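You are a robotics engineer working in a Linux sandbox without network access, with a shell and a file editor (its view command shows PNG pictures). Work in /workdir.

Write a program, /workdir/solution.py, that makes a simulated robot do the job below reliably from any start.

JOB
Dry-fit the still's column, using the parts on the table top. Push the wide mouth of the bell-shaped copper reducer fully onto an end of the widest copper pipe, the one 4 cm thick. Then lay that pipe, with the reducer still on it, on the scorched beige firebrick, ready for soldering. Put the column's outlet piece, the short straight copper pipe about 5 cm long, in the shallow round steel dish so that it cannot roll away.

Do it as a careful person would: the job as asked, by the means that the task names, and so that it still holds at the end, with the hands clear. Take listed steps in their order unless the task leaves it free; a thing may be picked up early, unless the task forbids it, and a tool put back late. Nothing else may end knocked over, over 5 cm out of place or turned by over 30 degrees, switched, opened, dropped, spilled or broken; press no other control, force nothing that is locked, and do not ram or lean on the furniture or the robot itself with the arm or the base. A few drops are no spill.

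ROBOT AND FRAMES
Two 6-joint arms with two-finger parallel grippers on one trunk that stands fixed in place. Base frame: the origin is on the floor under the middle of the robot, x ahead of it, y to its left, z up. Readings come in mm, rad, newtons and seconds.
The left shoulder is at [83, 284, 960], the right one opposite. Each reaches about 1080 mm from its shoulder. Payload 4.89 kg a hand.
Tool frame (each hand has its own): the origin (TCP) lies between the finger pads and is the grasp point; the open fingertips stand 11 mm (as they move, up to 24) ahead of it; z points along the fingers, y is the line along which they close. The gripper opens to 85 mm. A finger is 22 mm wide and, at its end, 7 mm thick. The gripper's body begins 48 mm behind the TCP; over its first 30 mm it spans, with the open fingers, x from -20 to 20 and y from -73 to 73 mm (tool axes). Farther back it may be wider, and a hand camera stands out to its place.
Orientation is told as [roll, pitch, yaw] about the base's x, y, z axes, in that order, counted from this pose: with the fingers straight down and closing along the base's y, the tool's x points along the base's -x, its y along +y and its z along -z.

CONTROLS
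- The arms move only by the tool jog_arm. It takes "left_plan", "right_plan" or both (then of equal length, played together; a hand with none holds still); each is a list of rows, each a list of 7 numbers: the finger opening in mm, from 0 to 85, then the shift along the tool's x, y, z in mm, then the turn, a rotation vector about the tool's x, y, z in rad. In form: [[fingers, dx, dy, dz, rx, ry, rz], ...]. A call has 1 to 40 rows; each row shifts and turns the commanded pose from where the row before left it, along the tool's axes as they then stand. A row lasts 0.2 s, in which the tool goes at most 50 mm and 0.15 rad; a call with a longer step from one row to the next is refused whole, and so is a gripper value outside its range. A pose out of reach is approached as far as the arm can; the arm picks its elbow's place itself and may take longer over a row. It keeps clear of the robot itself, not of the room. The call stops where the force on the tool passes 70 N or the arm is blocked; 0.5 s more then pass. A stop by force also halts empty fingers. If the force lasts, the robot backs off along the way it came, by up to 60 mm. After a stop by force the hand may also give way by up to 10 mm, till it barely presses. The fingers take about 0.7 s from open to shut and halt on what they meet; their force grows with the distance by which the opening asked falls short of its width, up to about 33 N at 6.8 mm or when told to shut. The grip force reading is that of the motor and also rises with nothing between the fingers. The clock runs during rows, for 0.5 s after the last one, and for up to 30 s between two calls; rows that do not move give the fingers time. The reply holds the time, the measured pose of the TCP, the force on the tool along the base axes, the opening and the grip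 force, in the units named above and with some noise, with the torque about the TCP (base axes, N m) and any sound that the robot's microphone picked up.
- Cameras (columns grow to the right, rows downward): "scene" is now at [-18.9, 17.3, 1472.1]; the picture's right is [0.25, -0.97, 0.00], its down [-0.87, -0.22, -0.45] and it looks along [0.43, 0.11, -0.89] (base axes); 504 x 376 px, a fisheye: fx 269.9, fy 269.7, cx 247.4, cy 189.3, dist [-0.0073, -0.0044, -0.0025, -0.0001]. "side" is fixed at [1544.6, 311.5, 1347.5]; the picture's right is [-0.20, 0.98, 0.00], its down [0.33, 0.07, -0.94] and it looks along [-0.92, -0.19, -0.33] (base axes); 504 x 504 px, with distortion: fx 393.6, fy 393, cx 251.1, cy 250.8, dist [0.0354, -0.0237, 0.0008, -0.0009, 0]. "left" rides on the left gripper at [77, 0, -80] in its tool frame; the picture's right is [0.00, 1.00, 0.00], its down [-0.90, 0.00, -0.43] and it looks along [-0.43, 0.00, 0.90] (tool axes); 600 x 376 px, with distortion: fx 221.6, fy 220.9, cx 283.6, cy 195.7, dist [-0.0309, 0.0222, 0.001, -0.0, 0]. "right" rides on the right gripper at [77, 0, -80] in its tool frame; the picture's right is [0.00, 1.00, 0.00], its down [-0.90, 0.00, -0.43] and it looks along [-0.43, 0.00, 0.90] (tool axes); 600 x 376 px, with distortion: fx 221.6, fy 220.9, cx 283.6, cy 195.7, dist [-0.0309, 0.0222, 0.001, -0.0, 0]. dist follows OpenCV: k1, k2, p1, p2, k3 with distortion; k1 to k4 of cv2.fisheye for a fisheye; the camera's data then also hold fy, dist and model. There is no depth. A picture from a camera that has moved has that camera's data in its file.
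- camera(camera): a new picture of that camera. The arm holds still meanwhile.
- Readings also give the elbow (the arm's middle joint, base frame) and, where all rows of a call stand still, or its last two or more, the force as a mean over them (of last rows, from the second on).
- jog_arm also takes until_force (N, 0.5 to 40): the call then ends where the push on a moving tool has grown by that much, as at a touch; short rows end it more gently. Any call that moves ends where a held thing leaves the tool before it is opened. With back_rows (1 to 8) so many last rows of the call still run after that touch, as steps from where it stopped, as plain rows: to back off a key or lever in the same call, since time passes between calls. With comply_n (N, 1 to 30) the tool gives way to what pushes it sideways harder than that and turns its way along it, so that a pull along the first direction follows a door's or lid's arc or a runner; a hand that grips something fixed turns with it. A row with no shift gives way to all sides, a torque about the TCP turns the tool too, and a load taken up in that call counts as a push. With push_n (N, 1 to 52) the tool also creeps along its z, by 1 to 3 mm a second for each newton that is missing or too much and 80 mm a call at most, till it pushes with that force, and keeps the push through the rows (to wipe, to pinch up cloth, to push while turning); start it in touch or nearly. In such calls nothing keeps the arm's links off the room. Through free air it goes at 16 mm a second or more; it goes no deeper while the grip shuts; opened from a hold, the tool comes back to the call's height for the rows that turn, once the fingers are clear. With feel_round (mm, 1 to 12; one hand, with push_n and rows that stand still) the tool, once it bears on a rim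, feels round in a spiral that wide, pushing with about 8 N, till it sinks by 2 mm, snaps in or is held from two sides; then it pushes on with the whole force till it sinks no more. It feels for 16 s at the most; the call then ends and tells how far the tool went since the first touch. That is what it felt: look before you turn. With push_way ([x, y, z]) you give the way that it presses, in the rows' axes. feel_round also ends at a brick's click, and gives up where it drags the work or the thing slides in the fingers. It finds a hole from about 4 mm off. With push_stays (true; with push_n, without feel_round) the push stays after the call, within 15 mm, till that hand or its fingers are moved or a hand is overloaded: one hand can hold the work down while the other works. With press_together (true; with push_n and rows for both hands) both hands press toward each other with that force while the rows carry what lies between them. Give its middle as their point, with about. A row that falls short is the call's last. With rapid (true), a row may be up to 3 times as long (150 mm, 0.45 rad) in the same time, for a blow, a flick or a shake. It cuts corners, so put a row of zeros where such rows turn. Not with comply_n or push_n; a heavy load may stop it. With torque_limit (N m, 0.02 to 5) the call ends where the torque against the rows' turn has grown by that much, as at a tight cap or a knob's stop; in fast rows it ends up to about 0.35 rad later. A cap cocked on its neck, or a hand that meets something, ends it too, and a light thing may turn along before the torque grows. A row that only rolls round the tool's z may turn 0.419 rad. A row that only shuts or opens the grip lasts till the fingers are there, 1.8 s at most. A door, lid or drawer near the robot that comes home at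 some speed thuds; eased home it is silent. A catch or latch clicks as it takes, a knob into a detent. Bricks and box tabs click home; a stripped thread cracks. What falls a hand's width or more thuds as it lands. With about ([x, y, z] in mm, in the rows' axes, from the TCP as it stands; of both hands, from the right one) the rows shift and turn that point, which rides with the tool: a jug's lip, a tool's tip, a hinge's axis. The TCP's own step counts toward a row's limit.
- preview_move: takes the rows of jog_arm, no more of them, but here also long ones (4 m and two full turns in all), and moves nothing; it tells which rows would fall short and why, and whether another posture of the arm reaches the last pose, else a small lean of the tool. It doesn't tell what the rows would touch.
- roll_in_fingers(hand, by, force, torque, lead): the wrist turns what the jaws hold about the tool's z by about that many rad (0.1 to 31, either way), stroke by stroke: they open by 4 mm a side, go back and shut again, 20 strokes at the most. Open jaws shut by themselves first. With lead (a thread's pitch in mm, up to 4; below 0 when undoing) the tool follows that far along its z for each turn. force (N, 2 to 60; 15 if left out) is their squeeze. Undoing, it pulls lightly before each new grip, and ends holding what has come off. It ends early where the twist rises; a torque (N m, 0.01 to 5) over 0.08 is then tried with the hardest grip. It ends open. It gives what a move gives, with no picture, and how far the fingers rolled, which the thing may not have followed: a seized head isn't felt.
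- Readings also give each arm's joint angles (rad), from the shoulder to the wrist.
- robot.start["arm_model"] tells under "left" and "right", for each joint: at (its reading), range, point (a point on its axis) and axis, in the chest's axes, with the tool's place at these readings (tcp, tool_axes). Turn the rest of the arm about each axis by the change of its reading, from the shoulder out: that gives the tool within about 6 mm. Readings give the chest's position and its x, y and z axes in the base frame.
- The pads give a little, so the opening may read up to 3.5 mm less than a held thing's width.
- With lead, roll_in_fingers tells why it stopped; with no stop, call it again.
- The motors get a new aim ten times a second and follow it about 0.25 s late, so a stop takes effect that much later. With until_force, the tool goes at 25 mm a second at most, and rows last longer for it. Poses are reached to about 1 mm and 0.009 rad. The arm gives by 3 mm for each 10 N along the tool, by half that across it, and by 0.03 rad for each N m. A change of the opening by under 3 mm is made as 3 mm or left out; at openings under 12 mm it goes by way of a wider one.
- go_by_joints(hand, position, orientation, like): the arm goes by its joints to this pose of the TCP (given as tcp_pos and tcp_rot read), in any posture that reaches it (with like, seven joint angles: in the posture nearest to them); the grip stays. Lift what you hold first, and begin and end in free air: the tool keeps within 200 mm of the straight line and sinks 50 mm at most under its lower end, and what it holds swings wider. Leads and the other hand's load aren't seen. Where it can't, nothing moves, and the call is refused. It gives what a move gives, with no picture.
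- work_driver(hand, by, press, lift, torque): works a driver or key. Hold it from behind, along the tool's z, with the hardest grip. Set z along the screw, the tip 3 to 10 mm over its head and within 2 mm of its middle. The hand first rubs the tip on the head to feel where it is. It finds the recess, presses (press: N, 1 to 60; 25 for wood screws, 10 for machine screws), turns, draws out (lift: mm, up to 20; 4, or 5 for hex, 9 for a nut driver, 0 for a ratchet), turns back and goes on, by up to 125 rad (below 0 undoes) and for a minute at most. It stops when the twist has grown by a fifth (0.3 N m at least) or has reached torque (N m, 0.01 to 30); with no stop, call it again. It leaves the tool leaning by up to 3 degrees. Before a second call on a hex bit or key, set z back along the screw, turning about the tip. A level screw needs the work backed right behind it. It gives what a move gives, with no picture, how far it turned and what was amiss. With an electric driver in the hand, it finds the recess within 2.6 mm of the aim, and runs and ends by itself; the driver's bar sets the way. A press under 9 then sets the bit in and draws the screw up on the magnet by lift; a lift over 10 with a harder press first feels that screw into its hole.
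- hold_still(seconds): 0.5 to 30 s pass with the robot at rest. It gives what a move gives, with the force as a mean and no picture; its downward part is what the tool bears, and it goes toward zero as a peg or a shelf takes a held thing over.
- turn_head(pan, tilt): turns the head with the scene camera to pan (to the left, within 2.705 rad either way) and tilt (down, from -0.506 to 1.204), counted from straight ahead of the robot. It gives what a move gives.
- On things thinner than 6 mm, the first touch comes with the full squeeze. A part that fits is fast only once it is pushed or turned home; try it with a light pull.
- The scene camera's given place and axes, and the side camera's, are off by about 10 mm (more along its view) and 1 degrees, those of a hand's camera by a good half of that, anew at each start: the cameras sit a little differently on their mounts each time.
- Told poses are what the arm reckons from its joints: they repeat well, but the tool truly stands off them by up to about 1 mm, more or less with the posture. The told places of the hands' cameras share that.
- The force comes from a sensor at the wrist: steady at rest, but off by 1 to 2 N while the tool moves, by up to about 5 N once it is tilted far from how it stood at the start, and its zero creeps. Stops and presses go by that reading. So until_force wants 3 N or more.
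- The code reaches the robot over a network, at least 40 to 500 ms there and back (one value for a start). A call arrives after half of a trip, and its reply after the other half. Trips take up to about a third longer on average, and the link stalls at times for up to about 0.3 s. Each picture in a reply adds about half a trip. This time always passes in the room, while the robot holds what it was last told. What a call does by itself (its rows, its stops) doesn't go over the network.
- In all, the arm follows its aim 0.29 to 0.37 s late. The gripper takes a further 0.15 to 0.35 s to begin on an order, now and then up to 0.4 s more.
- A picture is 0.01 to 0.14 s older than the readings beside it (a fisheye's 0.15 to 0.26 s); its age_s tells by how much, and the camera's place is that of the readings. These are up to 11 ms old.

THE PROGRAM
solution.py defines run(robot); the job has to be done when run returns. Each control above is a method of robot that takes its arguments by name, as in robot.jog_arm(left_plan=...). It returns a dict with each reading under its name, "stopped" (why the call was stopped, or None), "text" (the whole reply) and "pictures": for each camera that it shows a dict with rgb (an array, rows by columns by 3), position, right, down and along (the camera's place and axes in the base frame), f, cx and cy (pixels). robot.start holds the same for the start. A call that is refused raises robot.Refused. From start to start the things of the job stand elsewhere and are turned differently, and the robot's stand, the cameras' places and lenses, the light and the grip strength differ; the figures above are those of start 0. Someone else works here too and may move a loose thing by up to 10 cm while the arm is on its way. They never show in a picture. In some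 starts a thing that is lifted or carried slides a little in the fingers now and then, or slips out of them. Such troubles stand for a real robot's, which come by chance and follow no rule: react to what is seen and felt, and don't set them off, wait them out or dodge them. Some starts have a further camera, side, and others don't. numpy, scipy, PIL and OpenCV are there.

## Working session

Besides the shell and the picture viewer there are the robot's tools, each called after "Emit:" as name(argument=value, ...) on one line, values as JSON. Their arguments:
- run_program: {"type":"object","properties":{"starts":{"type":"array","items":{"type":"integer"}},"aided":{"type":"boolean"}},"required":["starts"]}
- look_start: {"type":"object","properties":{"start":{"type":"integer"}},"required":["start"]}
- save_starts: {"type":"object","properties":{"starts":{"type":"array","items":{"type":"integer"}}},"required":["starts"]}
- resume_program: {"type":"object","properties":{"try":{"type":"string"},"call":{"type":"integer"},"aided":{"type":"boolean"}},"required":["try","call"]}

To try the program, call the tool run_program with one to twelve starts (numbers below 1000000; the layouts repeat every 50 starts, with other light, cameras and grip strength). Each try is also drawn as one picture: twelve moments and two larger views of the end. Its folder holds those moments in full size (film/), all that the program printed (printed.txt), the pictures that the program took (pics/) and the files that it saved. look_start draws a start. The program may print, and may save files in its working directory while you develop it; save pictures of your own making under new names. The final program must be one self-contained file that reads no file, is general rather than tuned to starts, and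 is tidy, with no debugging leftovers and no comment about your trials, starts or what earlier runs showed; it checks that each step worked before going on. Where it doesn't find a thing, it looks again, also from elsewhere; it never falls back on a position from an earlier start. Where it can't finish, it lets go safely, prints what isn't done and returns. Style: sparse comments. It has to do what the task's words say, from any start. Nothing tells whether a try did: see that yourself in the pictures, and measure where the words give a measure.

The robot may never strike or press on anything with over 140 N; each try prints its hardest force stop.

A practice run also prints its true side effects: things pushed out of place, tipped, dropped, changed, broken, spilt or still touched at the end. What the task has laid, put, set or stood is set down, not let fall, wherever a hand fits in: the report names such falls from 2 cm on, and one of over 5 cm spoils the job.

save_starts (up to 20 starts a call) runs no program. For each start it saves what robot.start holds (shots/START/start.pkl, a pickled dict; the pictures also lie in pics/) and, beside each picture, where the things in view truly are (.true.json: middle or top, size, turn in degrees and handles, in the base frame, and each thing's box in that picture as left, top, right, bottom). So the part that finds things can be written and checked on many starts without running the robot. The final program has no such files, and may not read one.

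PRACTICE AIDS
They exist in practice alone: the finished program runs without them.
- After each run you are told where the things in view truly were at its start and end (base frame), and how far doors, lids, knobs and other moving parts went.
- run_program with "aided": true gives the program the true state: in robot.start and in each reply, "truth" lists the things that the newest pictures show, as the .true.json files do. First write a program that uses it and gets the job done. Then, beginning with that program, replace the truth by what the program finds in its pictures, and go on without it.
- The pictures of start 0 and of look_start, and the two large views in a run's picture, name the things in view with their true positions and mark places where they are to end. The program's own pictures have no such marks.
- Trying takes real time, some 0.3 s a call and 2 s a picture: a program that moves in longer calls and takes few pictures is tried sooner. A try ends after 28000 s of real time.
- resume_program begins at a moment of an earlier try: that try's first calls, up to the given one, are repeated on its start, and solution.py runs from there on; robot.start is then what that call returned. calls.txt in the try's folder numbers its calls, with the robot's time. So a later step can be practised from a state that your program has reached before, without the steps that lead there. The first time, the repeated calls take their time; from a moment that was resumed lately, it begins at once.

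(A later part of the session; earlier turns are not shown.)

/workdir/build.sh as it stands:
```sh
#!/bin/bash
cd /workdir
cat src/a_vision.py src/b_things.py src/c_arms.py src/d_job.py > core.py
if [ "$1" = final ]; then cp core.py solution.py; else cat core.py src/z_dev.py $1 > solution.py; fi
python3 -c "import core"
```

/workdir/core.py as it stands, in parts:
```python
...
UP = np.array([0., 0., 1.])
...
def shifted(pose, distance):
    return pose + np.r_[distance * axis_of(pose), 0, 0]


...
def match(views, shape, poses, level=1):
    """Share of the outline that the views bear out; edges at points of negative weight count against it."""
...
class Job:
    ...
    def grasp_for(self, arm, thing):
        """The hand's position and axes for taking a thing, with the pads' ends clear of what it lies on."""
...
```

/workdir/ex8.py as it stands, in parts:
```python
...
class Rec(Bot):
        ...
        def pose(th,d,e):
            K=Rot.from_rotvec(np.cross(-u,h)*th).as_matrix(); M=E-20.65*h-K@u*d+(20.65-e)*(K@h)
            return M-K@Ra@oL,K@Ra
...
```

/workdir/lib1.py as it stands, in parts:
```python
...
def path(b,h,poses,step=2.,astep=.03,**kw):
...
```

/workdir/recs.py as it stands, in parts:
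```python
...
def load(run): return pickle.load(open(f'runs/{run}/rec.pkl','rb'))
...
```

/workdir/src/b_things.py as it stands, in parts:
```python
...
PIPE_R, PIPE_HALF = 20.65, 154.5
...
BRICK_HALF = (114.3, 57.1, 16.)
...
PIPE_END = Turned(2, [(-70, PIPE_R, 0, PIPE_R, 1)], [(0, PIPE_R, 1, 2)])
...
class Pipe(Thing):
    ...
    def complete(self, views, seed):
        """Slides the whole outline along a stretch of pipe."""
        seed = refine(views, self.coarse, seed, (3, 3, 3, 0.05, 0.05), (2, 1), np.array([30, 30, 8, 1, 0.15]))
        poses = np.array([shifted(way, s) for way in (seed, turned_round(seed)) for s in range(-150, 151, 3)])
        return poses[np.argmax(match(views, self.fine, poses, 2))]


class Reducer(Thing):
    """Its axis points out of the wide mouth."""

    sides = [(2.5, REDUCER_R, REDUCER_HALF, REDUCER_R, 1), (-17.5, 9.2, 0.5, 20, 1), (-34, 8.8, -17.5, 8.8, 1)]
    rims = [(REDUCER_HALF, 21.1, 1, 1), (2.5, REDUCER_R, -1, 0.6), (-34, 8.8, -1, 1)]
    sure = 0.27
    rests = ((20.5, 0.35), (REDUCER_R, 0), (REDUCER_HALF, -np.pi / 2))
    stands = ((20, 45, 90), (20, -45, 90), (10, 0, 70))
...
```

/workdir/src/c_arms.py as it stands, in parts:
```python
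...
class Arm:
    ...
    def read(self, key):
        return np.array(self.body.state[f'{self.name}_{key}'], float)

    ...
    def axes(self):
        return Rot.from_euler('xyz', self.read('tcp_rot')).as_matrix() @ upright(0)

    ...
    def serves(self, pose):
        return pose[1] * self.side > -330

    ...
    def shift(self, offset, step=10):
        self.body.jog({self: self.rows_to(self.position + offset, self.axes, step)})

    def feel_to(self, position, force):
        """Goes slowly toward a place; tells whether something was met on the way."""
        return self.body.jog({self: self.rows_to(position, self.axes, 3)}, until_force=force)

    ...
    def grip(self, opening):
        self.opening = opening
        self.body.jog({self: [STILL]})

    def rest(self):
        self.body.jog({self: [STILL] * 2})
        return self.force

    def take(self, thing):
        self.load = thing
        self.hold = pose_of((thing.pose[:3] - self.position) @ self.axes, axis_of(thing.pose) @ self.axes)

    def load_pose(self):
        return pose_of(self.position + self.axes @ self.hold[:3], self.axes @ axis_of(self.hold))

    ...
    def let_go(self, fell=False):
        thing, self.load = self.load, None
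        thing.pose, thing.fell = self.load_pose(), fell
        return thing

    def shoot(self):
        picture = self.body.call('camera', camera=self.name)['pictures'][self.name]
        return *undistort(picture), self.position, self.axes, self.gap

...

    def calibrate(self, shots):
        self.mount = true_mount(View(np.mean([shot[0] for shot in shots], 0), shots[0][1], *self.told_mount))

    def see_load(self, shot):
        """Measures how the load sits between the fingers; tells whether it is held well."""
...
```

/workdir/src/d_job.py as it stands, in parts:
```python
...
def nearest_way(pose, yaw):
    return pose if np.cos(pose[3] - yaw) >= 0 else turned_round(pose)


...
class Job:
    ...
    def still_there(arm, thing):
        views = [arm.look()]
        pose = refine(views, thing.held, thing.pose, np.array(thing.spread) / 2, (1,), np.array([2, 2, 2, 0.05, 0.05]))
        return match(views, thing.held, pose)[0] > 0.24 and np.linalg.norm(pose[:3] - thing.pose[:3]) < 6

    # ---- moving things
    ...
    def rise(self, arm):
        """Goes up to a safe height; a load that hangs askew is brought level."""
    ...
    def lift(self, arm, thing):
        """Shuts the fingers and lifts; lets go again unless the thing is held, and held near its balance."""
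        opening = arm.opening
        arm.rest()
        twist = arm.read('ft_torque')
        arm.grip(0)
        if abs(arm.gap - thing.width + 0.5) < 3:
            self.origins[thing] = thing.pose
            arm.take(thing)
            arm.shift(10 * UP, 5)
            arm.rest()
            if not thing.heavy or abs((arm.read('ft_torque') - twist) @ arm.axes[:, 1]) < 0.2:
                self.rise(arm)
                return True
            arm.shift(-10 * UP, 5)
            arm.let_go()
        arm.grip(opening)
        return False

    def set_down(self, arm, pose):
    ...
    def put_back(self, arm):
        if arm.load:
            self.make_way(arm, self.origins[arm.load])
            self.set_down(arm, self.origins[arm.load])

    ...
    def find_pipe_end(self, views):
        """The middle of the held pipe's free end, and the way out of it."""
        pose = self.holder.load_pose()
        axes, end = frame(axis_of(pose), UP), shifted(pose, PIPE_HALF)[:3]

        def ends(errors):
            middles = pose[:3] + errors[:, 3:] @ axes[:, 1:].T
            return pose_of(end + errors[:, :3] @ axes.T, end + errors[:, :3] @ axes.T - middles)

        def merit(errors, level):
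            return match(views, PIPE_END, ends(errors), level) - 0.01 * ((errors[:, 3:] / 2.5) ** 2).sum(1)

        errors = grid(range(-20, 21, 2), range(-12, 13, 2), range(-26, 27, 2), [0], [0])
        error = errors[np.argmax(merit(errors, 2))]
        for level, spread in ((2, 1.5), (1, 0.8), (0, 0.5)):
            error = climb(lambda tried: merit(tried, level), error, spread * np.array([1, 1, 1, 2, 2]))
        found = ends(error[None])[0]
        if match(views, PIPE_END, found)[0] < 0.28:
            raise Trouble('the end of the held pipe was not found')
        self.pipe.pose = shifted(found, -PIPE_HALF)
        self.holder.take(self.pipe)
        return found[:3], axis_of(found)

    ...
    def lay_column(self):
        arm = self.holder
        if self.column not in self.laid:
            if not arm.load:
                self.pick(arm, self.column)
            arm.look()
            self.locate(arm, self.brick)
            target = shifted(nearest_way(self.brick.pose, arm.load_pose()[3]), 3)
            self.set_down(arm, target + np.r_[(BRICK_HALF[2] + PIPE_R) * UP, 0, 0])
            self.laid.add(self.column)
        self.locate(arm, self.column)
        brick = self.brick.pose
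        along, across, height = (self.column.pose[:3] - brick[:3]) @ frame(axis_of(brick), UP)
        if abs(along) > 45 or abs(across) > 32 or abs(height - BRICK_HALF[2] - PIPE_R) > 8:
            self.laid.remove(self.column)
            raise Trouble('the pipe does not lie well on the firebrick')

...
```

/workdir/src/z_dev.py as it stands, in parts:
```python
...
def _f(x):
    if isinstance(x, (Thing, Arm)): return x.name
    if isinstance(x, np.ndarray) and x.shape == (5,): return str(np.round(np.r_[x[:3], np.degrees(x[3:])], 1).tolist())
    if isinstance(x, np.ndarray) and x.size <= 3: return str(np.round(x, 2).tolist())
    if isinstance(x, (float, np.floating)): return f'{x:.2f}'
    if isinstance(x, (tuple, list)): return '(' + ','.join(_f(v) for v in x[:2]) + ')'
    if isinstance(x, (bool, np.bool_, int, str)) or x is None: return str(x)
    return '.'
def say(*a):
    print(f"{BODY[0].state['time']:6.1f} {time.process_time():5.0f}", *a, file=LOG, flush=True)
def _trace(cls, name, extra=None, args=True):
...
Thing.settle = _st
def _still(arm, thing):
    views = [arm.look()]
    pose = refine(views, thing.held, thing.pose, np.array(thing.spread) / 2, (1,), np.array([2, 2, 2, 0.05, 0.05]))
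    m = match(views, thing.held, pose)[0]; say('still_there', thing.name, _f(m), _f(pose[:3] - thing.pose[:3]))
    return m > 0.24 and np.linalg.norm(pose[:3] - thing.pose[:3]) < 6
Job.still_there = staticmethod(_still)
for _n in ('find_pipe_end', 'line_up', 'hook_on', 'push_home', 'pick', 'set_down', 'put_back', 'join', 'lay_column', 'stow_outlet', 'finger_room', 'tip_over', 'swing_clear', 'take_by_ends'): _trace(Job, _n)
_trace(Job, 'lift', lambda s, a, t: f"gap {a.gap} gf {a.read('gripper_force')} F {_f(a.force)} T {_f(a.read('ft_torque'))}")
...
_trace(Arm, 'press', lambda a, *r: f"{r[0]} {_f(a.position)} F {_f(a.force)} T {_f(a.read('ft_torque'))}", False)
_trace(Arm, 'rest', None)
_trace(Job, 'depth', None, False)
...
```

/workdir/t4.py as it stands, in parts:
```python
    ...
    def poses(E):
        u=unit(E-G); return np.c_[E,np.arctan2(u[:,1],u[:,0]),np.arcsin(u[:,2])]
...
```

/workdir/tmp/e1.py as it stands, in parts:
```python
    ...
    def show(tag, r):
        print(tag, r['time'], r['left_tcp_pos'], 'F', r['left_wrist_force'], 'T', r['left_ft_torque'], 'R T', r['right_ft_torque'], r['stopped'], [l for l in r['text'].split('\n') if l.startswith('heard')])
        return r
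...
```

View /workdir/tmp/pipe117.png

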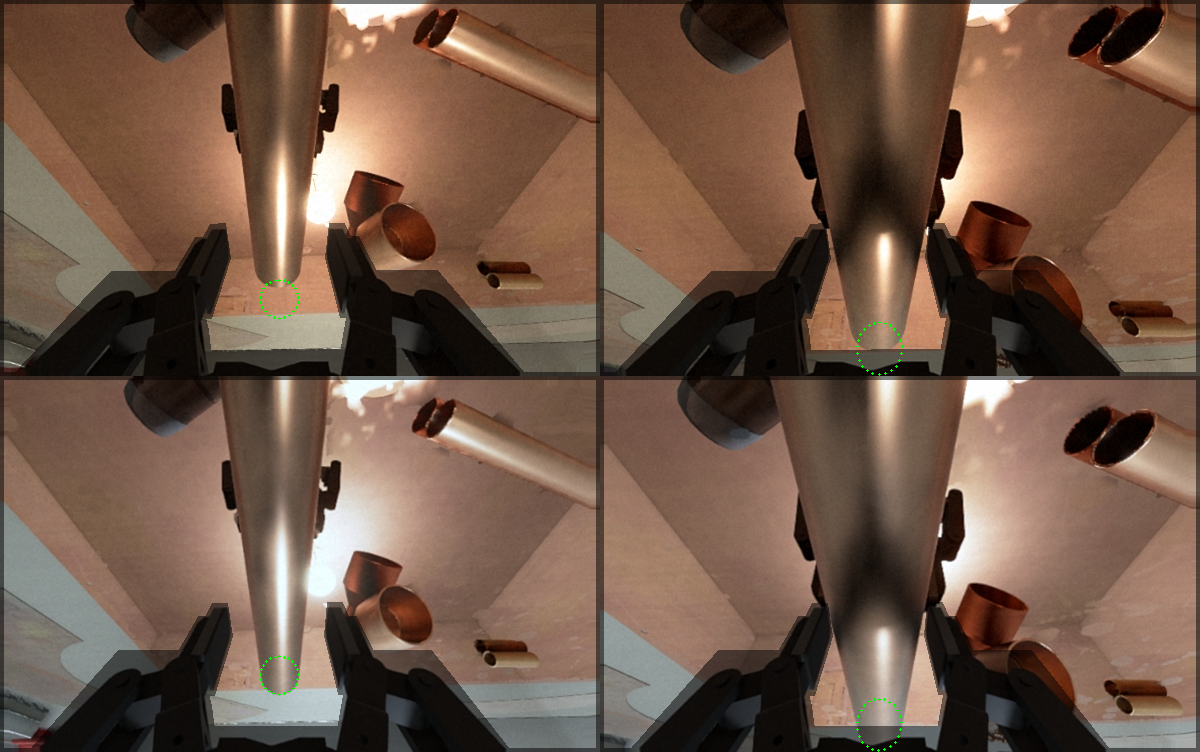

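```bash
cd /workdir && sed -n '/def rows_to/,/def take(/p' src/c_arms.py && python3 - <<'E'
p='src/d_job.py'; s=open(p).read()
def rep(old,new):
    global s
    assert s.count(old)==1,old
    s=s.replace(old,new)
rep('''        return match(views, thing.held, pose)[0] > 0.24 and np.linalg.norm(pose[:3] - thing.pose[:3]) < 6
''','''        if isinstance(thing, Pipe) and thing.has_slid(views, pose):
            return False
        return match(views, thing.held, pose)[0] > 0.24 and np.linalg.norm(pose[:3] - thing.pose[:3]) < 6
''')
rep('''        opening = arm.opening
        arm.rest()
        twist = arm.read('ft_torque')
        arm.grip(0)
        if abs(arm.gap - thing.width + 0.5) < 3:
            self.origins[thing] = thing.pose
            arm.take(thing)
            arm.shift(10 * UP, 5)
            arm.rest()
            if not thing.heavy or abs((arm.read('ft_torque') - twist) @ arm.axes[:, 1]) < 0.2:
                self.rise(arm)
                return True
            arm.shift(-10 * UP, 5)
            arm.let_go()
        arm.grip(opening)
        return False
''','''        opening, position = arm.opening, arm.position
        arm.rest()
        twist = arm.read('ft_torque')
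        arm.grip(0)
        if abs(arm.gap - thing.width + 0.5) < 3:
            self.origins[thing] = thing.pose
            arm.take(thing)
            arm.shift(10 * UP, 5)
            arm.rest()
            if not thing.heavy or abs((arm.read('ft_torque') - twist) @ arm.axes[:, 1]) < 0.2:
                self.rise(arm)
                if not thing.heavy or arm.holds_level():
                    return True
            arm.feel_to(position, 5)
            arm.let_go(fell=True)
        arm.grip(opening)
        return False
''')
rep('''        if match(views, PIPE_END, found)[0] < 0.28:
            raise''','''        if match(views, PIPE_END, found)[0] < 0.28:
            self.put_back(self.holder)
            raise''')
rep('''        if abs(along) > 45 or abs(across) > 32 or abs(height - BRICK_HALF[2] - PIPE_R) > 8:
''','''        tipped = abs(self.column.pose[4]) > 0.06
        if tipped or abs(along) > 45 or abs(across) > 32 or abs(height - BRICK_HALF[2] - PIPE_R) > 8:
''')
open(p,'w').write(s)
p='src/b_things.py'; s=open(p).read()
rep('''        return poses[np.argmax(match(views, self.fine, poses, 2))]


class Reducer''','''        return poses[np.argmax(match(views, self.fine, poses, 2))]

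    def has_slid(self, views, pose):
        """Whether the outline fits better farther along, which the sides alone would not show."""
        slides = np.arange(-110, 111, 2)
        fits = match(views, self.fine, np.array([shifted(pose, s) for s in slides]))
        return fits.max() > fits[np.abs(slides) <= 8].max() + 0.025


class Reducer''')
open(p,'w').write(s)
p='src/c_arms.py'; s=open(p).read()
rep('''    def calibrate(self, shots):''','''    def holds_level(self):
        self.see_load(self.shoot())
        return abs(self.load_pose()[4]) < 0.1

    def calibrate(self, shots):''')
open(p,'w').write(s)
p='src/z_dev.py'; s=open(p).read()
i=s.index('def _still('); j=s.index("for _n in ('find_pipe_end'")
s=s[:i]+'''_trace(Job, 'still_there')
def _slid(self, views, pose, _o=Pipe.has_slid):
    sl = np.arange(-110, 111, 2); f = match(views, self.fine, np.array([shifted(pose, s) for s in sl]))
    say('has_slid', sl[f.argmax()], '%.3f' % (f.max() - f[np.abs(sl) <= 8].max())); return _o(self, views, pose)
Pipe.has_slid = _slid
_trace(Arm, 'holds_level', lambda a: _f(a.load_pose()))
'''+s[j:]
s=s.replace("_trace(Arm, 'rest', None)","_trace(Arm, 'rest', lambda a: 'Ty %.3f' % (a.read('ft_torque') @ a.axes[:, 1]))")
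open(p,'w').write(s)
E
cat > tmp/inj6.py <<'E'


# ---- dev only: the pipe is believed to lie elsewhere along its axis; stops after the joint
_locate = Job.locate; _stl = Job.still_there
PLAN = []
def _loc(self, arm, thing):
    _locate(self, arm, thing)
    if thing is self.pipe and PLAN:
        s, blind = PLAN.pop(0)
        thing.pose = shifted(nearest_way(thing.pose, 0.), s); thing.blind = blind
        say('TROUBLE believed off by', s, 'blind', blind)
    else: thing.blind = False
Job.locate = _loc
Job.still_there = staticmethod(lambda arm, thing: thing.blind or _stl(arm, thing))
def run(robot):
    job = Job(robot)
    k = int(abs(sum(robot.start['left_joint angles'])) * 1e4) % 2
    PLAN.extend([[(56, 0), (-56, 0), (-25, 0), (56, 1), (-56, 1), (90, 1), (-35, 1)], [(20, 0), (-100, 0), (100, 0), (-90, 1), (40, 1), (-45, 1), (25, 1)]][k])
    try: job.run()
    except Exception: traceback.print_exc(limit=-3)
    pickle.dump(REC, open('rec.pkl', 'wb'))
E
./build.sh tmp/inj6.py
```

```text
    def rows_to(self, position, axes, step):
        here, facing = self.position, self.axes
        yaws = self.wound(here, self.yaw(facing)), self.wound(position, self.yaw(axes))
        tilts = [Rot.from_euler('z', -yaw) * Rot.from_matrix(a) for yaw, a in zip(yaws, (facing, axes))]
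        swing, nod = yaws[1] - yaws[0], (tilts[1] * tilts[0].inv()).as_rotvec()
        count = int(max(np.linalg.norm(position - here) / step, (abs(swing) + np.linalg.norm(nod)) / 0.11)) + 1
        rows = []
        for t in np.arange(1, count + 1) / count:
            then = (Rot.from_euler('z', yaws[0] + t * swing) * Rot.from_rotvec(t * nod) * tilts[0]).as_matrix()
            rows.append([*(position - here) @ facing / count, *Rot.from_matrix(facing.T @ then).as_rotvec()])
            facing = then
        return rows

    def move(self, position, axes=None, within=10., step=None):
        axes = self.axes if axes is None else axes
        for _ in range(3):
            self.body.jog({self: self.rows_to(position, axes, step or (15 if self.load else 40))})
            miss = max(np.linalg.norm(position - self.position), 150 * Rot.from_matrix(self.axes.T @ axes).magnitude())
            if miss < within:
                return
        if miss > max(within, 4):
            raise Trouble(f'the {self.name} hand fell {miss:.0f} mm short')

    def shift(self, offset, step=10):
        self.body.jog({self: self.rows_to(self.position + offset, self.axes, step)})

    def feel_to(self, position, force):
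        """Goes slowly toward a place; tells whether something was met on the way."""
        return self.body.jog({self: self.rows_to(position, self.axes, 3)}, until_force=force)

    def press(self, force, way, rows, about=None):
        options = {} if about is None else {'about': about.tolist()}
        self.body.jog({self: rows}, push_n=force, push_way=(way @ self.axes).tolist(), **options)

    def grip(self, opening):
        self.opening = opening
        self.body.jog({self: [STILL]})

    def rest(self):
        self.body.jog({self: [STILL] * 2})
        return self.force

    def take(self, thing):
```

Emit:
run_program(starts=[117,108])

```text
start 117: the program ran to its end; ended at 521 s after 376 calls; force stops 0; side effects: none; picture: runs/031_start117/film.png
truly, at the start (base frame, mm): wide copper pipe middle [703.0, -13.0, 911.0], turned -94.0 degrees; firebrick top [600.0, -380.0, 922.0], turned 90.0 degrees; short copper pipe middle [864.0, 230.0, 898.0], turned -5.0 degrees; steel parts dish middle [589.0, 475.0, 912.0], turned 1.0 degrees; medium copper pipe middle [626.0, 242.0, 901.0], turned -23.0 degrees; ninth bend of the large copper sheet middle [728.0, 361.0, 890.0], turned to -0.0 degrees (shut 0.0, open 45.0); eighth bend of the large copper sheet middle [728.0, 304.0, 890.0], turned to -0.0 degrees (shut 0.0, open 45.0); tenth bend of the large copper sheet middle [728.0, 418.0, 890.0], turned to -0.0 degrees (shut 0.0, open 45.0); 29 cm thin copper pipe middle [688.0, 204.0, 898.0], turned -22.0 degrees; copper tee middle [727.0, 463.0, 909.0], turned -40.0 degrees; seventh bend of the large copper sheet middle [728.0, 247.0, 890.0], turned to 0.0 degrees (shut 0.0, open 45.0); copper tee middle [752.0, 442.0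, 902.0], turned -35.0 degrees; eleventh bend of the large copper sheet middle [728.0, 474.0, 890.0], turned to -0.0 degrees (shut 0.0, open 45.0); large copper sheet middle [728.0, 191.0, 890.0], turned 90.0 degrees; shallow copper elbow middle [818.0, 383.0, 900.0], turned -158.0 degrees; twelfth bend of the large copper sheet middle [728.0, 531.0, 890.0], turned to -0.0 degrees (shut 0.0, open 45.0)
truly, at the end (base frame, mm): wide copper pipe middle [841.0, 110.0, 912.0], turned -2.0 degrees; firebrick top [600.0, -380.0, 922.0], turned 90.0 degrees; short copper pipe middle [983.0, 166.0, 898.0], turned 149.0 degrees; steel parts dish middle [589.0, 475.0, 912.0], turned 1.0 degrees; firebrick middle [600.0, -380.0, 906.0], turned 90.0 degrees; copper tee middle [729.0, 461.0, 909.0], turned -39.0 degrees; tenth bend of the large copper sheet middle [728.0, 418.0, 890.0], turned to -0.0 degrees (shut 0.0, open 45.0); eleventh bend of the large copper sheet middle [728.0, 474.0, 890.0], turned to -0.0 degrees (shut 0.0, open 45.0); medium copper pipe middle [626.0, 242.0, 902.0], turned -23.0 degrees; copper tee middle [752.0, 442.0, 902.0], turned -35.0 degrees; ninth bend of the large copper sheet middle [728.0, 361.0, 890.0], turned to -0.0 degrees (shut 0.0, open 45.0); twelfth bend of the large copper sheet middle [728.0, 531.0, 890.0], turned to -0.0 degrees (shut 0.0, open 45.0); eighth bend of the large copper sheet middle [728.0, 304.0, 890.0], turned to -0.0 degrees (shut 0.0, open 45.0); flat copper ring middle [558.0, 676.0, 890.0], turned 90.0 degrees; seventh bend of the large copper sheet middle [728.0, 247.0, 890.0], turned to 0.0 degrees (shut 0.0, open 45.0); 29 cm thin copper pipe middle [688.0, 204.0, 899.0], turned -22.0 degrees
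truly, parts that move: ninth bend of the large copper sheet turns from 0 (shut) to 45 (open) degrees: -0 at the start, -0 to -0 on the way, -0 at the end; eighth bend of the large copper sheet turns from 0 (shut) to 45 (open) degrees: -0 at the start, -0 to -0 on the way, -0 at the end; tenth bend of the large copper sheet turns from 0 (shut) to 45 (open) degrees: -0 at the start, -0 to -0 on the way, -0 at the end; seventh bend of the large copper sheet turns from 0 (shut) to 45 (open) degrees: 0 at the start, 0 to 0 on the way, 0 at the end; eleventh bend of the large copper sheet turns from 0 (shut) to 45 (open) degrees: -0 at the start, -0 to -0 on the way, -0 at the end; twelfth bend of the large copper sheet turns from 0 (shut) to 45 (open) degrees: -0 at the start, -0 to -0 on the way, -0 at the end; sixth bend of the large copper sheet turns from 0 (shut) to 45 (open) degrees: 0 at the start, 0 to 0 on the way, 0 at the end; fifth bend of the large copper sheet turns from 0 (shut) to 45 (open) degrees: -0 at the start, -0 to -0 on the way, -0 at the end
TROUBLE 163.0 pick the wide pipe could not be picked up
TROUBLE 234.2 join the reducer slipped out of the fingers
TROUBLE 395.9 locate the pipe with the reducer slipped out of the fingers
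TROUBLE 454.3 pick [842. 137. 962.] is out of reach of the right arm
TROUBLE 458.5 pick [842. 137. 962.] is out of reach of the right arm
TROUBLE 462.6 pick [842. 137. 962.] is out of reach of the right arm
TROUBLE 466.8 pick [842. 137. 962.] is out of reach of the right arm
TROUBLE 470.8 pick [842. 137. 963.] is out of reach of the right arm
TROUBLE 495.9 pick [982. 166. 964.] is out of reach of the left arm
TROUBLE 500.5 pick [983. 166. 964.] is out of reach of the left arm
TROUBLE 504.2 pick [984. 165. 963.] is out of reach of the left arm
TROUBLE 508.0 pick [984. 166. 962.] is out of reach of the left arm
TROUBLE 511.7 pick [984. 166. 962.] is out of reach of the left arm
TROUBLE 515.4 pick [984. 166. 962.] is out of reach of the left arm
Not done: lay the pipe with the reducer on the firebrick ([842. 137. 963.] is out of reach of the right arm).
Not done: put the short pipe in the dish ([984. 166. 962.] is out of reach of the left arm).

start 108: the program ran to its end; ended at 432 s after 262 calls; force stops 0; side effects: none; picture: runs/031_start108/film.png
truly, at the start (base frame, mm): wide copper pipe middle [703.0, -13.0, 911.0], turned -94.0 degrees; firebrick top [600.0, -380.0, 922.0], turned 90.0 degrees; short copper pipe middle [864.0, 230.0, 898.0], turned -5.0 degrees; steel parts dish middle [586.0, 489.0, 912.0], turned 0.0 degrees; medium copper pipe middle [626.0, 242.0, 901.0], turned -23.0 degrees; ninth bend of the large copper sheet middle [728.0, 361.0, 890.0], turned to -0.0 degrees (shut 0.0, open 45.0); 29 cm thin copper pipe middle [688.0, 204.0, 898.0], turned -22.0 degrees; eighth bend of the large copper sheet middle [728.0, 304.0, 890.0], turned to -0.0 degrees (shut 0.0, open 45.0); tenth bend of the large copper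 sheet middle [728.0, 418.0, 890.0], turned to -0.0 degrees (shut 0.0, open 45.0); copper tee middle [727.0, 463.0, 909.0], turned -40.0 degrees; seventh bend of the large copper sheet middle [728.0, 247.0, 890.0], turned to 0.0 degrees (shut 0.0, open 45.0); copper tee middle [752.0, 442.0, 902.0], turned -35.0 degrees; eleventh bend of the large copper sheet middle [728.0, 474.0, 890.0], turned to -0.0 degrees (shut 0.0, open 45.0); large copper sheet middle [728.0, 191.0, 890.0], turned 90.0 degrees; twelfth bend of the large copper sheet middle [728.0, 531.0, 890.0], turned to -0.0 degrees (shut 0.0, open 45.0); shallow copper elbow middle [818.0, 383.0, 900.0], turned -158.0 degrees
truly, at the end (base frame, mm): wide copper pipe middle [599.0, -376.0, 942.0], turned 0.0 degrees; firebrick top [600.0, -380.0, 922.0], turned 90.0 degrees; short copper pipe middle [584.0, 489.0, 912.0], turned -7.0 degrees; steel parts dish middle [586.0, 489.0, 912.0], turned 0.0 degrees; firebrick middle [600.0, -380.0, 906.0], turned 90.0 degrees; copper reducer coupling middle [599.0, -216.0, 942.0], turned 0.0 degrees; copper tee middle [727.0, 463.0, 909.0], turned -40.0 degrees; tenth bend of the large copper sheet middle [728.0, 418.0, 890.0], turned to -0.0 degrees (shut 0.0, open 45.0); eleventh bend of the large copper sheet middle [728.0, 474.0, 890.0], turned to -0.0 degrees (shut 0.0, open 45.0); copper tee middle [752.0, 442.0, 902.0], turned -35.0 degrees; medium copper pipe middle [626.0, 242.0, 901.0], turned -23.0 degrees; ninth bend of the large copper sheet middle [728.0, 361.0, 890.0], turned to -0.0 degrees (shut 0.0, open 45.0); twelfth bend of the large copper sheet middle [728.0, 531.0, 890.0], turned to -0.0 degrees (shut 0.0, open 45.0); eighth bend of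 the large copper sheet middle [728.0, 304.0, 890.0], turned to -0.0 degrees (shut 0.0, open 45.0); flat copper ring middle [558.0, 676.0, 890.0], turned 90.0 degrees; seventh bend of the large copper sheet middle [728.0, 247.0, 890.0], turned to 0.0 degrees (shut 0.0, open 45.0)
truly, parts that move: ninth bend of the large copper sheet turns from 0 (shut) to 45 (open) degrees: -0 at the start, -0 to -0 on the way, -0 at the end; eighth bend of the large copper sheet turns from 0 (shut) to 45 (open) degrees: -0 at the start, -0 to -0 on the way, -0 at the end; tenth bend of the large copper sheet turns from 0 (shut) to 45 (open) degrees: -0 at the start, -0 to -0 on the way, -0 at the end; seventh bend of the large copper sheet turns from 0 (shut) to 45 (open) degrees: 0 at the start, 0 to 0 on the way, 0 at the end; eleventh bend of the large copper sheet turns from 0 (shut) to 45 (open) degrees: -0 at the start, -0 to -0 on the way, -0 at the end; twelfth bend of the large copper sheet turns from 0 (shut) to 45 (open) degrees: -0 at the start, -0 to -0 on the way, -0 at the end; sixth bend of the large copper sheet turns from 0 (shut) to 45 (open) degrees: 0 at the start, 0 to 0 on the way, 0 at the end; fifth bend of the large copper sheet turns from 0 (shut) to 45 (open) degrees: -0 at the start, -0 to -0 on the way, -0 at the end
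TROUBLE 222.0 find_pipe_end the end of the held pipe was not found
Done.
```

```bash
cd /workdir && for s in 117 108; do echo == $s; grep -E "TROUBLE|has_slid|holds_level|lift right|rest right|heard|find_pipe_end" runs/031_start$s/log.txt | sed -n 1,62p | cut -c1-140 | awk '{$2=""; print}' | sed 's/rest right -> //; s/wide pipe//' ; done
```

```text
== 117
76.4  TROUBLE believed off by 56 blind 0
80.2  has_slid -52 0.121
92.5  TROUBLE believed off by -56 blind 0
94.3  has_slid 54 0.113
106.3  TROUBLE believed off by -25 blind 0
108.1  has_slid 26 0.090
113.1  TROUBLE believed off by 56 blind 1
120.0  [0.2, 0.5, 0.1] Ty 0.036
124.8  [0.2, 1.1, -4.4] Ty -0.230
127.5  lift right  -> False gap 50.0 gf 0.0 F [-0.3, 0.9, -0.2] T [-0.12, -0.03, -0.04]
146.9  TROUBLE believed off by -56 blind 1
153.9  [-0.5, -0.1, 0.1] Ty -0.038
158.6  [0.5, 0.2, -4.6] Ty 0.237
161.4  lift right  -> False gap 50.0 gf 0.0 F [-0.2, 0.4, -0.6] T [-0.03, -0.03, -0.02]
163.0  TROUBLE in pick the  could not be picked up
183.0  TROUBLE believed off by 90 blind 1
192.1  TROUBLE believed off by -35 blind 1
201.4  [0.0, 0.5, -0.2] Ty -0.005
206.2  [-0.6, 0.1, -5.0] Ty -0.009
207.8  holds_level right -> True [742.7, -28.9, 971.6, -7.8, 0.7]
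207.8  lift right  -> True gap 40.9 gf 38.4 F [-0.3, 0.8, -5.0] T [-0.08, 0.02, -0.03]
234.2  TROUBLE in join the reducer slipped out of the fingers
278.4  find_pipe_end -> ([705.2, -56.66, 967.22],[0.0, 1.0, -0.01])
280.4  find_pipe_end -> ([704.62, -56.89, 966.86],[-0.0, 1.0, -0.01])
308.0  heard: snap
395.9  TROUBLE in locate the pipe with the reducer slipped out of the fingers
417.0  has_slid -38 0.026
424.3  has_slid -38 0.029
430.8  has_slid -38 0.008
443.4  has_slid -38 0.019
454.3  TROUBLE in pick [842. 137. 962.] is out of reach of the right arm
458.5  TROUBLE in pick [842. 137. 962.] is out of reach of the right arm
462.6  TROUBLE in pick [842. 137. 962.] is out of reach of the right arm
466.8  TROUBLE in pick [842. 137. 962.] is out of reach of the right arm
470.8  TROUBLE in pick [842. 137. 963.] is out of reach of the right arm
495.9  TROUBLE in pick [982. 166. 964.] is out of reach of the left arm
500.5  TROUBLE in pick [983. 166. 964.] is out of reach of the left arm
504.2  TROUBLE in pick [984. 165. 963.] is out of reach of the left arm
508.0  TROUBLE in pick [984. 166. 962.] is out of reach of the left arm
511.7  TROUBLE in pick [984. 166. 962.] is out of reach of the left arm
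515.4  TROUBLE in pick [984. 166. 962.] is out of reach of the left arm
== 108
80.6  TROUBLE believed off by 56 blind 0
82.8  has_slid -50 0.132
89.3  TROUBLE believed off by -56 blind 0
92.2  has_slid 18 0.049
98.0  TROUBLE believed off by -25 blind 0
100.1  has_slid 30 0.088
111.3  TROUBLE believed off by 56 blind 1
118.5  [-1.0, 0.2, 0.6] Ty -0.132
124.6  [-0.7, -0.6, -4.3] Ty -0.386
127.7  lift right  -> False gap 49.9 gf 0.0 F [-0.4, -0.1, 0.4] T [0.0, -0.03, 0.03]
149.9  TROUBLE believed off by -56 blind 1
157.2  [-0.6, 0.0, 0.6] Ty -0.061
162.1  [-0.6, 0.1, -3.6] Ty 0.099
163.7  holds_level right -> True [648.5, -9.8, 970.5, -4.0, -0.2]
163.7  lift right  -> True gap 40.6 gf 38.7 F [-0.2, -0.1, -4.0] T [0.02, 0.15, 0.01]
212.1  [-0.1, 0.5, -4.0] Ty 0.174
215.5  [-0.3, 0.7, -2.7] Ty 0.078
217.8  [-0.5, 0.3, 0.4] Ty -0.068
222.0  TROUBLE in find_pipe_end the end of the held pipe was not found
235.2  TROUBLE believed off by 90 blind 1
242.3  [-1.2, -0.2, 0.7] Ty -0.138
247.7  [-0.6, 0.2, -3.5] Ty -0.434
251.4  lift right  -> False gap 57.3 gf 0.1 F [-0.6, 0.2, 0.5] T [-0.04, -0.08, 0.0]
271.5  TROUBLE believed off by -35 blind 1
278.8  [-0.8, 0.4, 0.9] Ty -0.085
283.9  [-0.6, 0.0, -3.4] Ty 0.029
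285.6  holds_level right -> True [669.5, -11.0, 968.8, -4.1, -0.4]
285.6  lift right  -> True gap 40.6 gf 37.2 F [-0.4, 0.6, -3.9] T [-0.09, 0.03, -0.03]
298.1  find_pipe_end -> ([702.57, -55.21, 968.51],[0.01, 1.0, -0.0])
300.1  find_pipe_end -> ([702.51, -55.1, 968.36],[0.01, 1.0, -0.01])
328.7  heard: snap
355.1  [-0.3, -0.3, -4.2] Ty 0.250
358.6  [-0.1, -0.7, -2.4] Ty 0.180
361.0  [-0.1, 0.1, 1.0] Ty 0.280
```

View /workdir/runs/031_start117/film.png

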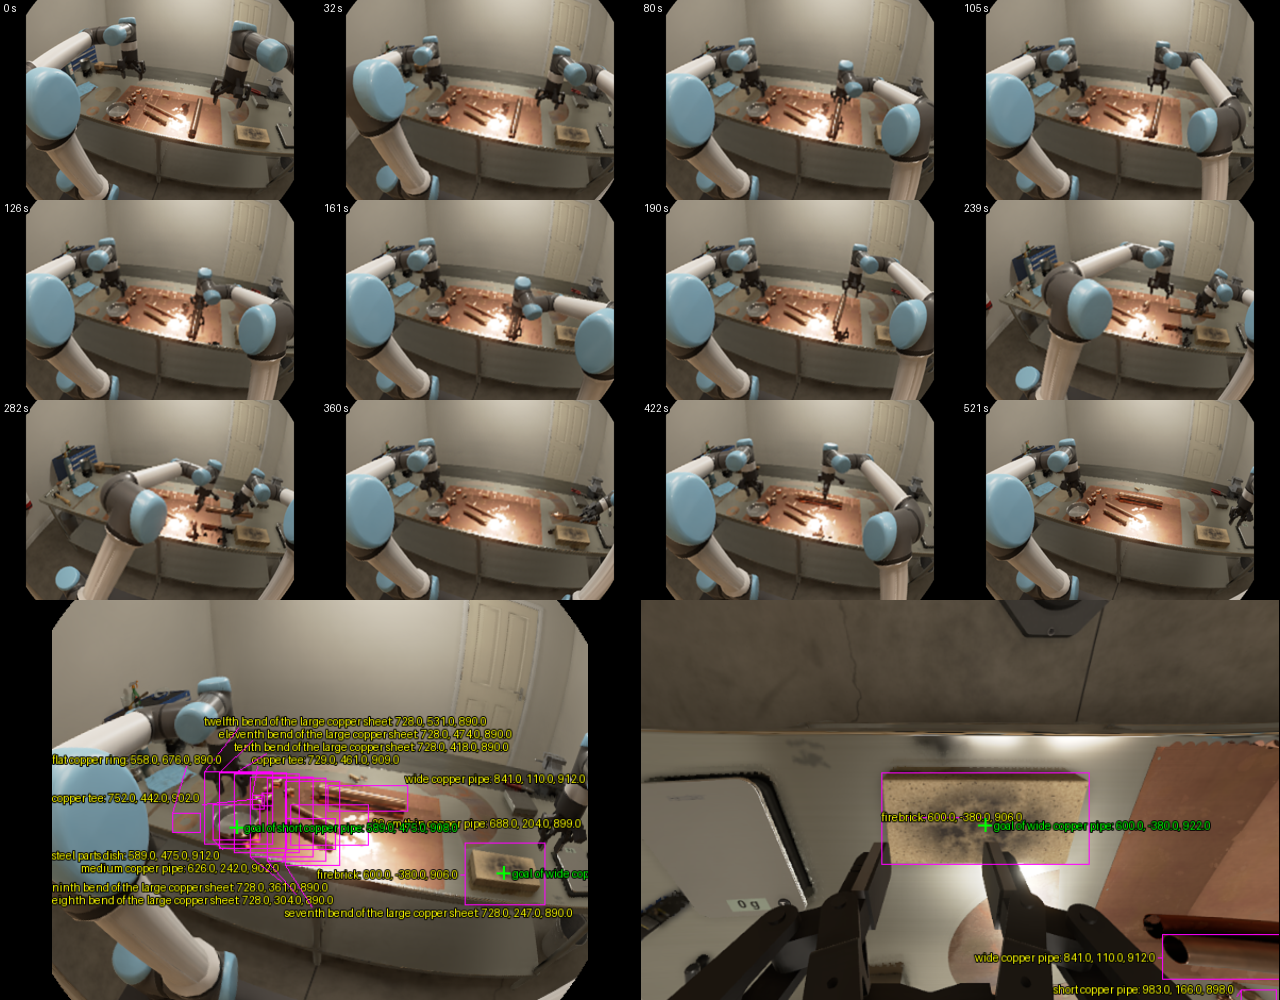

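```bash
cd /workdir && awk '$1>=163 && $1<=236' runs/031_start117/log.txt | grep -v -E "rest|shot" | awk '{$2=""; print}' | cut -c1-150 | head -24; echo ...; awk '$1>=305 && $1<=456' runs/031_start117/log.txt | awk '{$2=""; print}' | cut -c1-150 | grep -v -E "rest|depth|press" | head -90
```

```text
163.0  TROUBLE in pick the wide pipe could not be picked up
163.0  finger_room right wide pipe reducer -> 71.89
163.0  finger_room left reducer wide pipe -> 29.45
173.9  search -> ((0.35,[704.7, -12.4, 912.7, -4.8, 0.6])) wide pipe
183.0  settle wide pipe 0.44 [705.1, -12.5, 912.7, -4.5, 0.1] [0.52, 0.54, 0.36, 0.5] red 0.13
183.0  locate right wide pipe -> None [705.1, -12.5, 912.7, -4.5, 0.1]
183.0  TROUBLE believed off by 90 blind 1
186.8  stop stopped in row 7 (right hand): the force on the tool changed by as muc
186.8  feel_to right [807.74, -20.66, 917.81] 5 -> True [808.3, -21.7, 950.3] F [-0.1, -0.3, 0.8]
192.1  settle wide pipe 0.14 [797.6, -9.6, 916.0, -7.8, -2.9] [0.24, 0.31, 0.04, 0.05] red 0.12
192.1  search -> ((0.30,[777.2, -34.0, 912.8, 172.3, -0.2]),(0.15,[757.4, -73.1, 912.7, 171.8, 1.4])) wide pipe
192.1  locate right wide pipe -> None [777.2, -34.0, 912.8, 172.3, -0.2]
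192.1  TROUBLE believed off by -35 blind 1
200.0  feel_to right [755.36, -31.05, 917.68] 5 -> False [755.6, -30.9, 917.3] F [-0.2, 0.5, 0.1]
207.8  see_load right -> True [14.0, -0.0, 2.8, -179.9, 14.8]
207.8  holds_level right -> True [742.7, -28.9, 971.6, -7.8, 0.7]
207.8  lift right wide pipe -> True gap 40.9 gf 38.4 F [-0.3, 0.8, -5.0] T [-0.08, 0.02, -0.03]
207.8  pick right wide pipe -> None
219.9  settle reducer 0.50 [775.6, 62.7, 911.5, 160.7, 19.3] [0.54, 0.52, 0.61, 0.46] red 0.13
219.9  locate left reducer -> None [775.6, 62.7, 911.5, 160.7, 19.3]
222.2  still_there left reducer -> True
226.1  feel_to left [760.48, 68.05, 919.08] 5 -> False [760.0, 67.8, 919.1] F [0.0, 0.1, 0.8]
226.1  still_there left reducer -> True
233.8  lift left reducer -> True gap 36.0 gf 1.9 F [0.7, 0.1, -0.8] T [0.0, 0.11, -0.05]
...
308.0  heard: snap
312.3  push_home [704.62, -56.89, 966.86] [-0.0, 1.0, -0.01] [-0.6, 0.1, -0.9] [-0.05, -0.08, -0.03] -> True
315.4  join -> None
315.4  shot 74 right [705.4, -231.6, 976.8]
315.4  see_load right -> True [-17.4, -0.1, 11.6, 180.1, 15.1]
322.7  shot 75 right [697.1, -318.8, 977.6]
322.7  see_load right -> True [-17.4, -0.7, 10.6, 179.7, 36.3]
326.9  shot 76 right [696.8, -429.0, 977.9]
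326.9  see_load right -> True [-17.4, -1.1, 11.6, 180.2, 36.6]
330.0  shot 77 right [577.3, -359.4, 978.6]
330.0  see_load right -> True [-17.4, -0.2, 19.5, 180.5, 36.3]
330.0  settle firebrick 0.17 [599.5, -378.9, 906.0, 91.5, 0.0] [0.34, 0.0, 0.52, 0.23] red 0.00
330.0  search -> ((0.19,[722.0, -209.2, 908.8, 0.3, 0.0]),(0.18,[511.6, -355.8, 925.4, 93.1, 0.0])) firebrick
335.1  shot 78 right [781.8, -302.4, 979.0]
335.1  see_load right -> True [-17.4, -0.6, 19.4, 180.7, 36.2]
337.7  shot 79 right [672.6, -304.6, 979.2]
337.7  see_load right -> True [-17.4, -0.1, 21.2, 181.1, 39.6]
340.7  shot 80 right [741.8, -184.8, 978.6]
340.7  see_load right -> True [-17.4, 0.4, 30.8, 180.1, 42.5]
340.7  settle firebrick 0.11 [748.3, -210.1, 911.3, 6.3, 0.0] [0.13, 0.11, 0.09, 0.22] red 0.00
340.7  search -> ((0.26,[904.4, 27.0, 906.3, 88.0, 0.0]),(0.18,[860.9, 0.1, 906.4, 176.8, 0.0])) firebrick
346.6  shot 81 right [810.9, 90.7, 976.2]
346.6  see_load right -> True [-17.4, 0.4, 29.6, 178.7, 42.4]
349.2  shot 82 right [808.6, -20.5, 975.5]
349.2  see_load right -> True [-17.4, 0.2, 29.6, 179.4, 42.3]
351.4  shot 83 right [886.0, 23.0, 976.8]
351.4  see_load right -> True [-17.4, -0.5, 29.5, 178.7, 42.4]
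351.4  settle firebrick 0.05 [940.0, 36.4, 907.2, 90.3, 0.0] [0.1, 0.23, 0.01, 0.02] red 0.00
351.4  search -> ((0.28,[696.7, 104.4, 907.5, 198.4, 0.0]),(0.28,[714.8, 122.7, 906.4, 9.4, 0.0])) firebrick
360.1  shot 84 right [693.8, -439.6, 976.4]
360.1  see_load right -> True [-17.4, -0.3, 31.3, 180.1, 42.7]
363.6  shot 85 right [692.1, -258.3, 978.9]
363.6  see_load right -> True [-17.4, -1.1, 31.3, 180.5, 42.7]
367.2  shot 86 right [511.6, -258.6, 978.2]
367.2  see_load right -> True [-17.4, 0.6, 31.7, 181.1, 42.6]
370.8  shot 87 right [511.1, -438.7, 978.8]
370.8  see_load right -> True [-17.4, -0.3, 34.4, 179.4, 40.0]
370.8  search -> ((0.32,[861.2, -112.7, 908.5, 89.8, 0.0]),(0.24,[757.1, -177.5, 906.6, 93.9, 0.0])) firebrick
379.4  shot 88 right [766.1, -51.8, 979.3]
379.4  see_load right -> True [-17.4, -0.2, 42.2, 180.4, 42.9]
384.1  shot 89 right [765.5, -162.2, 978.3]
384.1  see_load right -> True [-17.4, -0.4, 42.2, 180.4, 42.8]
389.0  shot 90 right [886.2, -92.8, 979.0]
389.0  see_load right -> False [-17.4, -0.4, 42.2, 180.4, 42.8]
389.0  settle firebrick 0.05 [859.1, -231.1, 909.2, 86.8, 0.0] [0.08, 0.02, 0.13, 0.1] red 0.00
389.0  search -> ((0.31,[714.6, 153.5, 906.6, 87.2, 0.0]),(0.30,[778.8, 83.9, 907.7, -2.3, 0.0])) firebrick
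395.9  TROUBLE in locate the pipe with the reducer slipped out of the fingers
400.9  shot 91 right [714.9, 80.9, 1062.8]
402.4  shot 92 right [631.5, 160.9, 1061.2]
404.0  shot 93 right [688.4, 79.1, 1061.3]
405.5  shot 94 right [758.9, -4.0, 1062.4]
405.5  search -> ((0.38,[837.9, 111.9, 911.8, 87.5, 1.3]),(0.13,[805.7, -3.0, 944.1, 87.5, 1.4])) pipe with the reducer
412.4  shot 95 right [742.9, 47.4, 1052.4]
413.7  shot 96 right [688.0, 90.6, 1052.3]
415.0  shot 97 right [721.8, 74.5, 1032.2]
415.0  settle pipe with the reducer 0.35 [837.4, 111.9, 912.4, 87.4, 1.2] [0.47, 0.62, 0.62, 0.22] red 0.13
415.0  locate right pipe with the reducer -> None [837.4, 111.9, 912.4, 87.4, 1.2]
417.0  shot 98 right [838.7, 135.8, 961.4]
417.0  has_slid -38 0.026
417.0  still_there right pipe with the reducer -> False
418.9  shot 99 right [768.8, -8.3, 1051.9]
420.9  shot 100 right [657.6, 136.4, 1051.9]
422.4  shot 101 right [722.1, 74.5, 1032.9]
422.4  settle pipe with the reducer 0.40 [837.1, 112.5, 913.0, 87.3, 0.9] [0.48, 0.58, 0.35, 0.32] red 0.13
422.4  locate right pipe with the reducer -> None [837.1, 112.5, 913.0, 87.3, 0.9]
424.3  shot 102 right [837.9, 137.1, 963.7]
424.3  has_slid -38 0.029
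424.3  still_there right pipe with the reducer -> False
426.1  shot 103 right [741.4, 48.8, 1052.1]
427.5  shot 104 right [688.0, 91.1, 1053.9]
428.8  shot 105 right [721.1, 74.5, 1033.0]
428.8  settle pipe with the reducer 0.35 [837.3, 112.1, 912.4, 87.5, 1.2] [0.52, 0.63, 0.62, 0.19] red 0.13
428.8  locate right pipe with the reducer -> None [837.3, 112.1, 912.4, 87.5, 1.2]
430.8  shot 106 right [838.9, 137.1, 962.8]
430.8  has_slid -38 0.008
430.8  still_there right pipe with the reducer -> True
435.1  stop stopped in row 16 (right hand): the force on the tool changed by as mu
435.1  feel_to right [838.44, 137.09, 916.97] 5 -> True [837.9, 137.1, 921.1] F [0.7, 0.0, 2.4]
438.4  shot 107 right [742.6, 47.7, 1052.9]
439.8  shot 108 right [687.7, 91.5, 1052.2]
441.1  shot 109 right [721.4, 74.4, 1033.6]
441.1  settle pipe with the reducer 0.35 [837.9, 112.0, 912.9, 87.5, 1.2] [0.52, 0.62, 0.62, 0.18] red 0.13
441.1  locate right pipe with the reducer -> None [837.9, 112.0, 912.9, 87.5, 1.2]
443.4  shot 110 right [839.3, 137.5, 962.0]
443.4  has_slid -38 0.019
443.4  still_there right pipe with the reducer -> True
447.6  stop stopped in row 15 (right hand): the force on the tool changed by as mu
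447.6  feel_to right [838.99, 137.01, 917.46] 5 -> True [839.3, 136.3, 921.4] F [1.9, 0.2, 1.5]
450.9  shot 111 right [769.0, -9.3, 1053.3]
452.8  shot 112 right [657.8, 135.9, 1053.3]
```

```bash
cd /workdir && for f in runs/025_*/log.txt runs/028_*/log.txt runs/029_*/log.txt; do awk '/ join ->/{j=1} j&&/see_load right/{print $7; exit}' $f; done | tr '\n' ' '; echo; sed -n '/def heading/,/def rows_to/p' src/c_arms.py; cat > tmp/reach2.py <<'E'
import sys,pickle; sys.path.insert(0,'/workdir')
import numpy as np, core as S
class R:
    start=pickle.load(open('/workdir/shots/3/start.pkl','rb'))
j=S.Job(R()); j.table=890.; a=j.body.left
for y in (80,130,180,230,280,380):
    row=''
    for x in (900,920,940,950,960,970,980,990,1000):
        n=0
        for yaw in range(0,180,15):
            j.outlet.pose=np.array([x,y,897.5,np.radians(yaw),0.])
            try: j.grasp_for(a,j.outlet); n+=1
            except S.Trouble: pass
        row+=f' {x}:{n:2d}{"" if a.serves(j.outlet.pose) else "!"}'
    print(y,row)
E
python3 tmp/reach2.py
```

```text
[15.5, [17.4, [13.7, [15.5, [12.8, [16.4, [14.2, [14.7, [12.4, [14.0, [16.3, [14.5, [15.7, [18.3, [14.4, [15.3, 
    def heading(self, position):
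        """The yaw of the hand at which the last joint is in the middle of its range."""
        x, y, _ = position - self.shoulder
        return np.arctan2(y, x) + 0.2 * self.side

    def wound(self, position, yaw):
        middle = self.heading(position)
        return middle + wrap(yaw - middle)

    def workable(self, position, yaw):
        middle = self.heading(position)
        return np.clip(self.wound(position, yaw), middle - WINDING, middle + WINDING)

    def yaw(self, axes=None):
        x, y, _ = (self.axes if axes is None else axes)[:, 1]
        return np.arctan2(-x, y)

    def serves(self, pose):
        return pose[1] * self.side > -330

    def strain(self, position, axes):
        """How far the wrist would stand beyond its reach."""
        return np.linalg.norm(position - WRIST * axes[:, 2] - self.shoulder) - REACH

    def drawn_in(self, position, axes):
        outward = unit((position - self.shoulder) * [1, 1, 0])
        return position - 1.15 * max(self.strain(position, axes), 0) * outward

    def leaned_in(self, position, axes):
        pivot = np.cross(unit((position - self.shoulder) * [1, 1, 0]), UP)
        for angle in np.arange(0, 0.4, 0.02):
            leaned = Rot.from_rotvec(angle * pivot).as_matrix() @ axes
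            if self.strain(position, leaned) <= 0:
                return leaned
        raise Trouble(f'{np.round(position)} is out of reach of the {self.name} arm')

    def rows_to(self, position, axes, step):
80  900:12 920:12 940:12 950:12 960: 0 970: 0 980: 0 990: 0 1000: 0
130  900:12 920:12 940:12 950:12 960:12 970:12 980: 0 990: 0 1000: 0
180  900:12 920:12 940:12 950:12 960:12 970:12 980:12 990: 0 1000: 0
230  900:12 920:12 940:12 950:12 960:12 970:12 980:12 990:12 1000: 0
280  900:12 920:12 940:12 950:12 960:12 970:12 980:12 990:12 1000:12
380  900:12 920:12 940:12 950:12 960:12 970:12 980:12 990:12 1000:12
```

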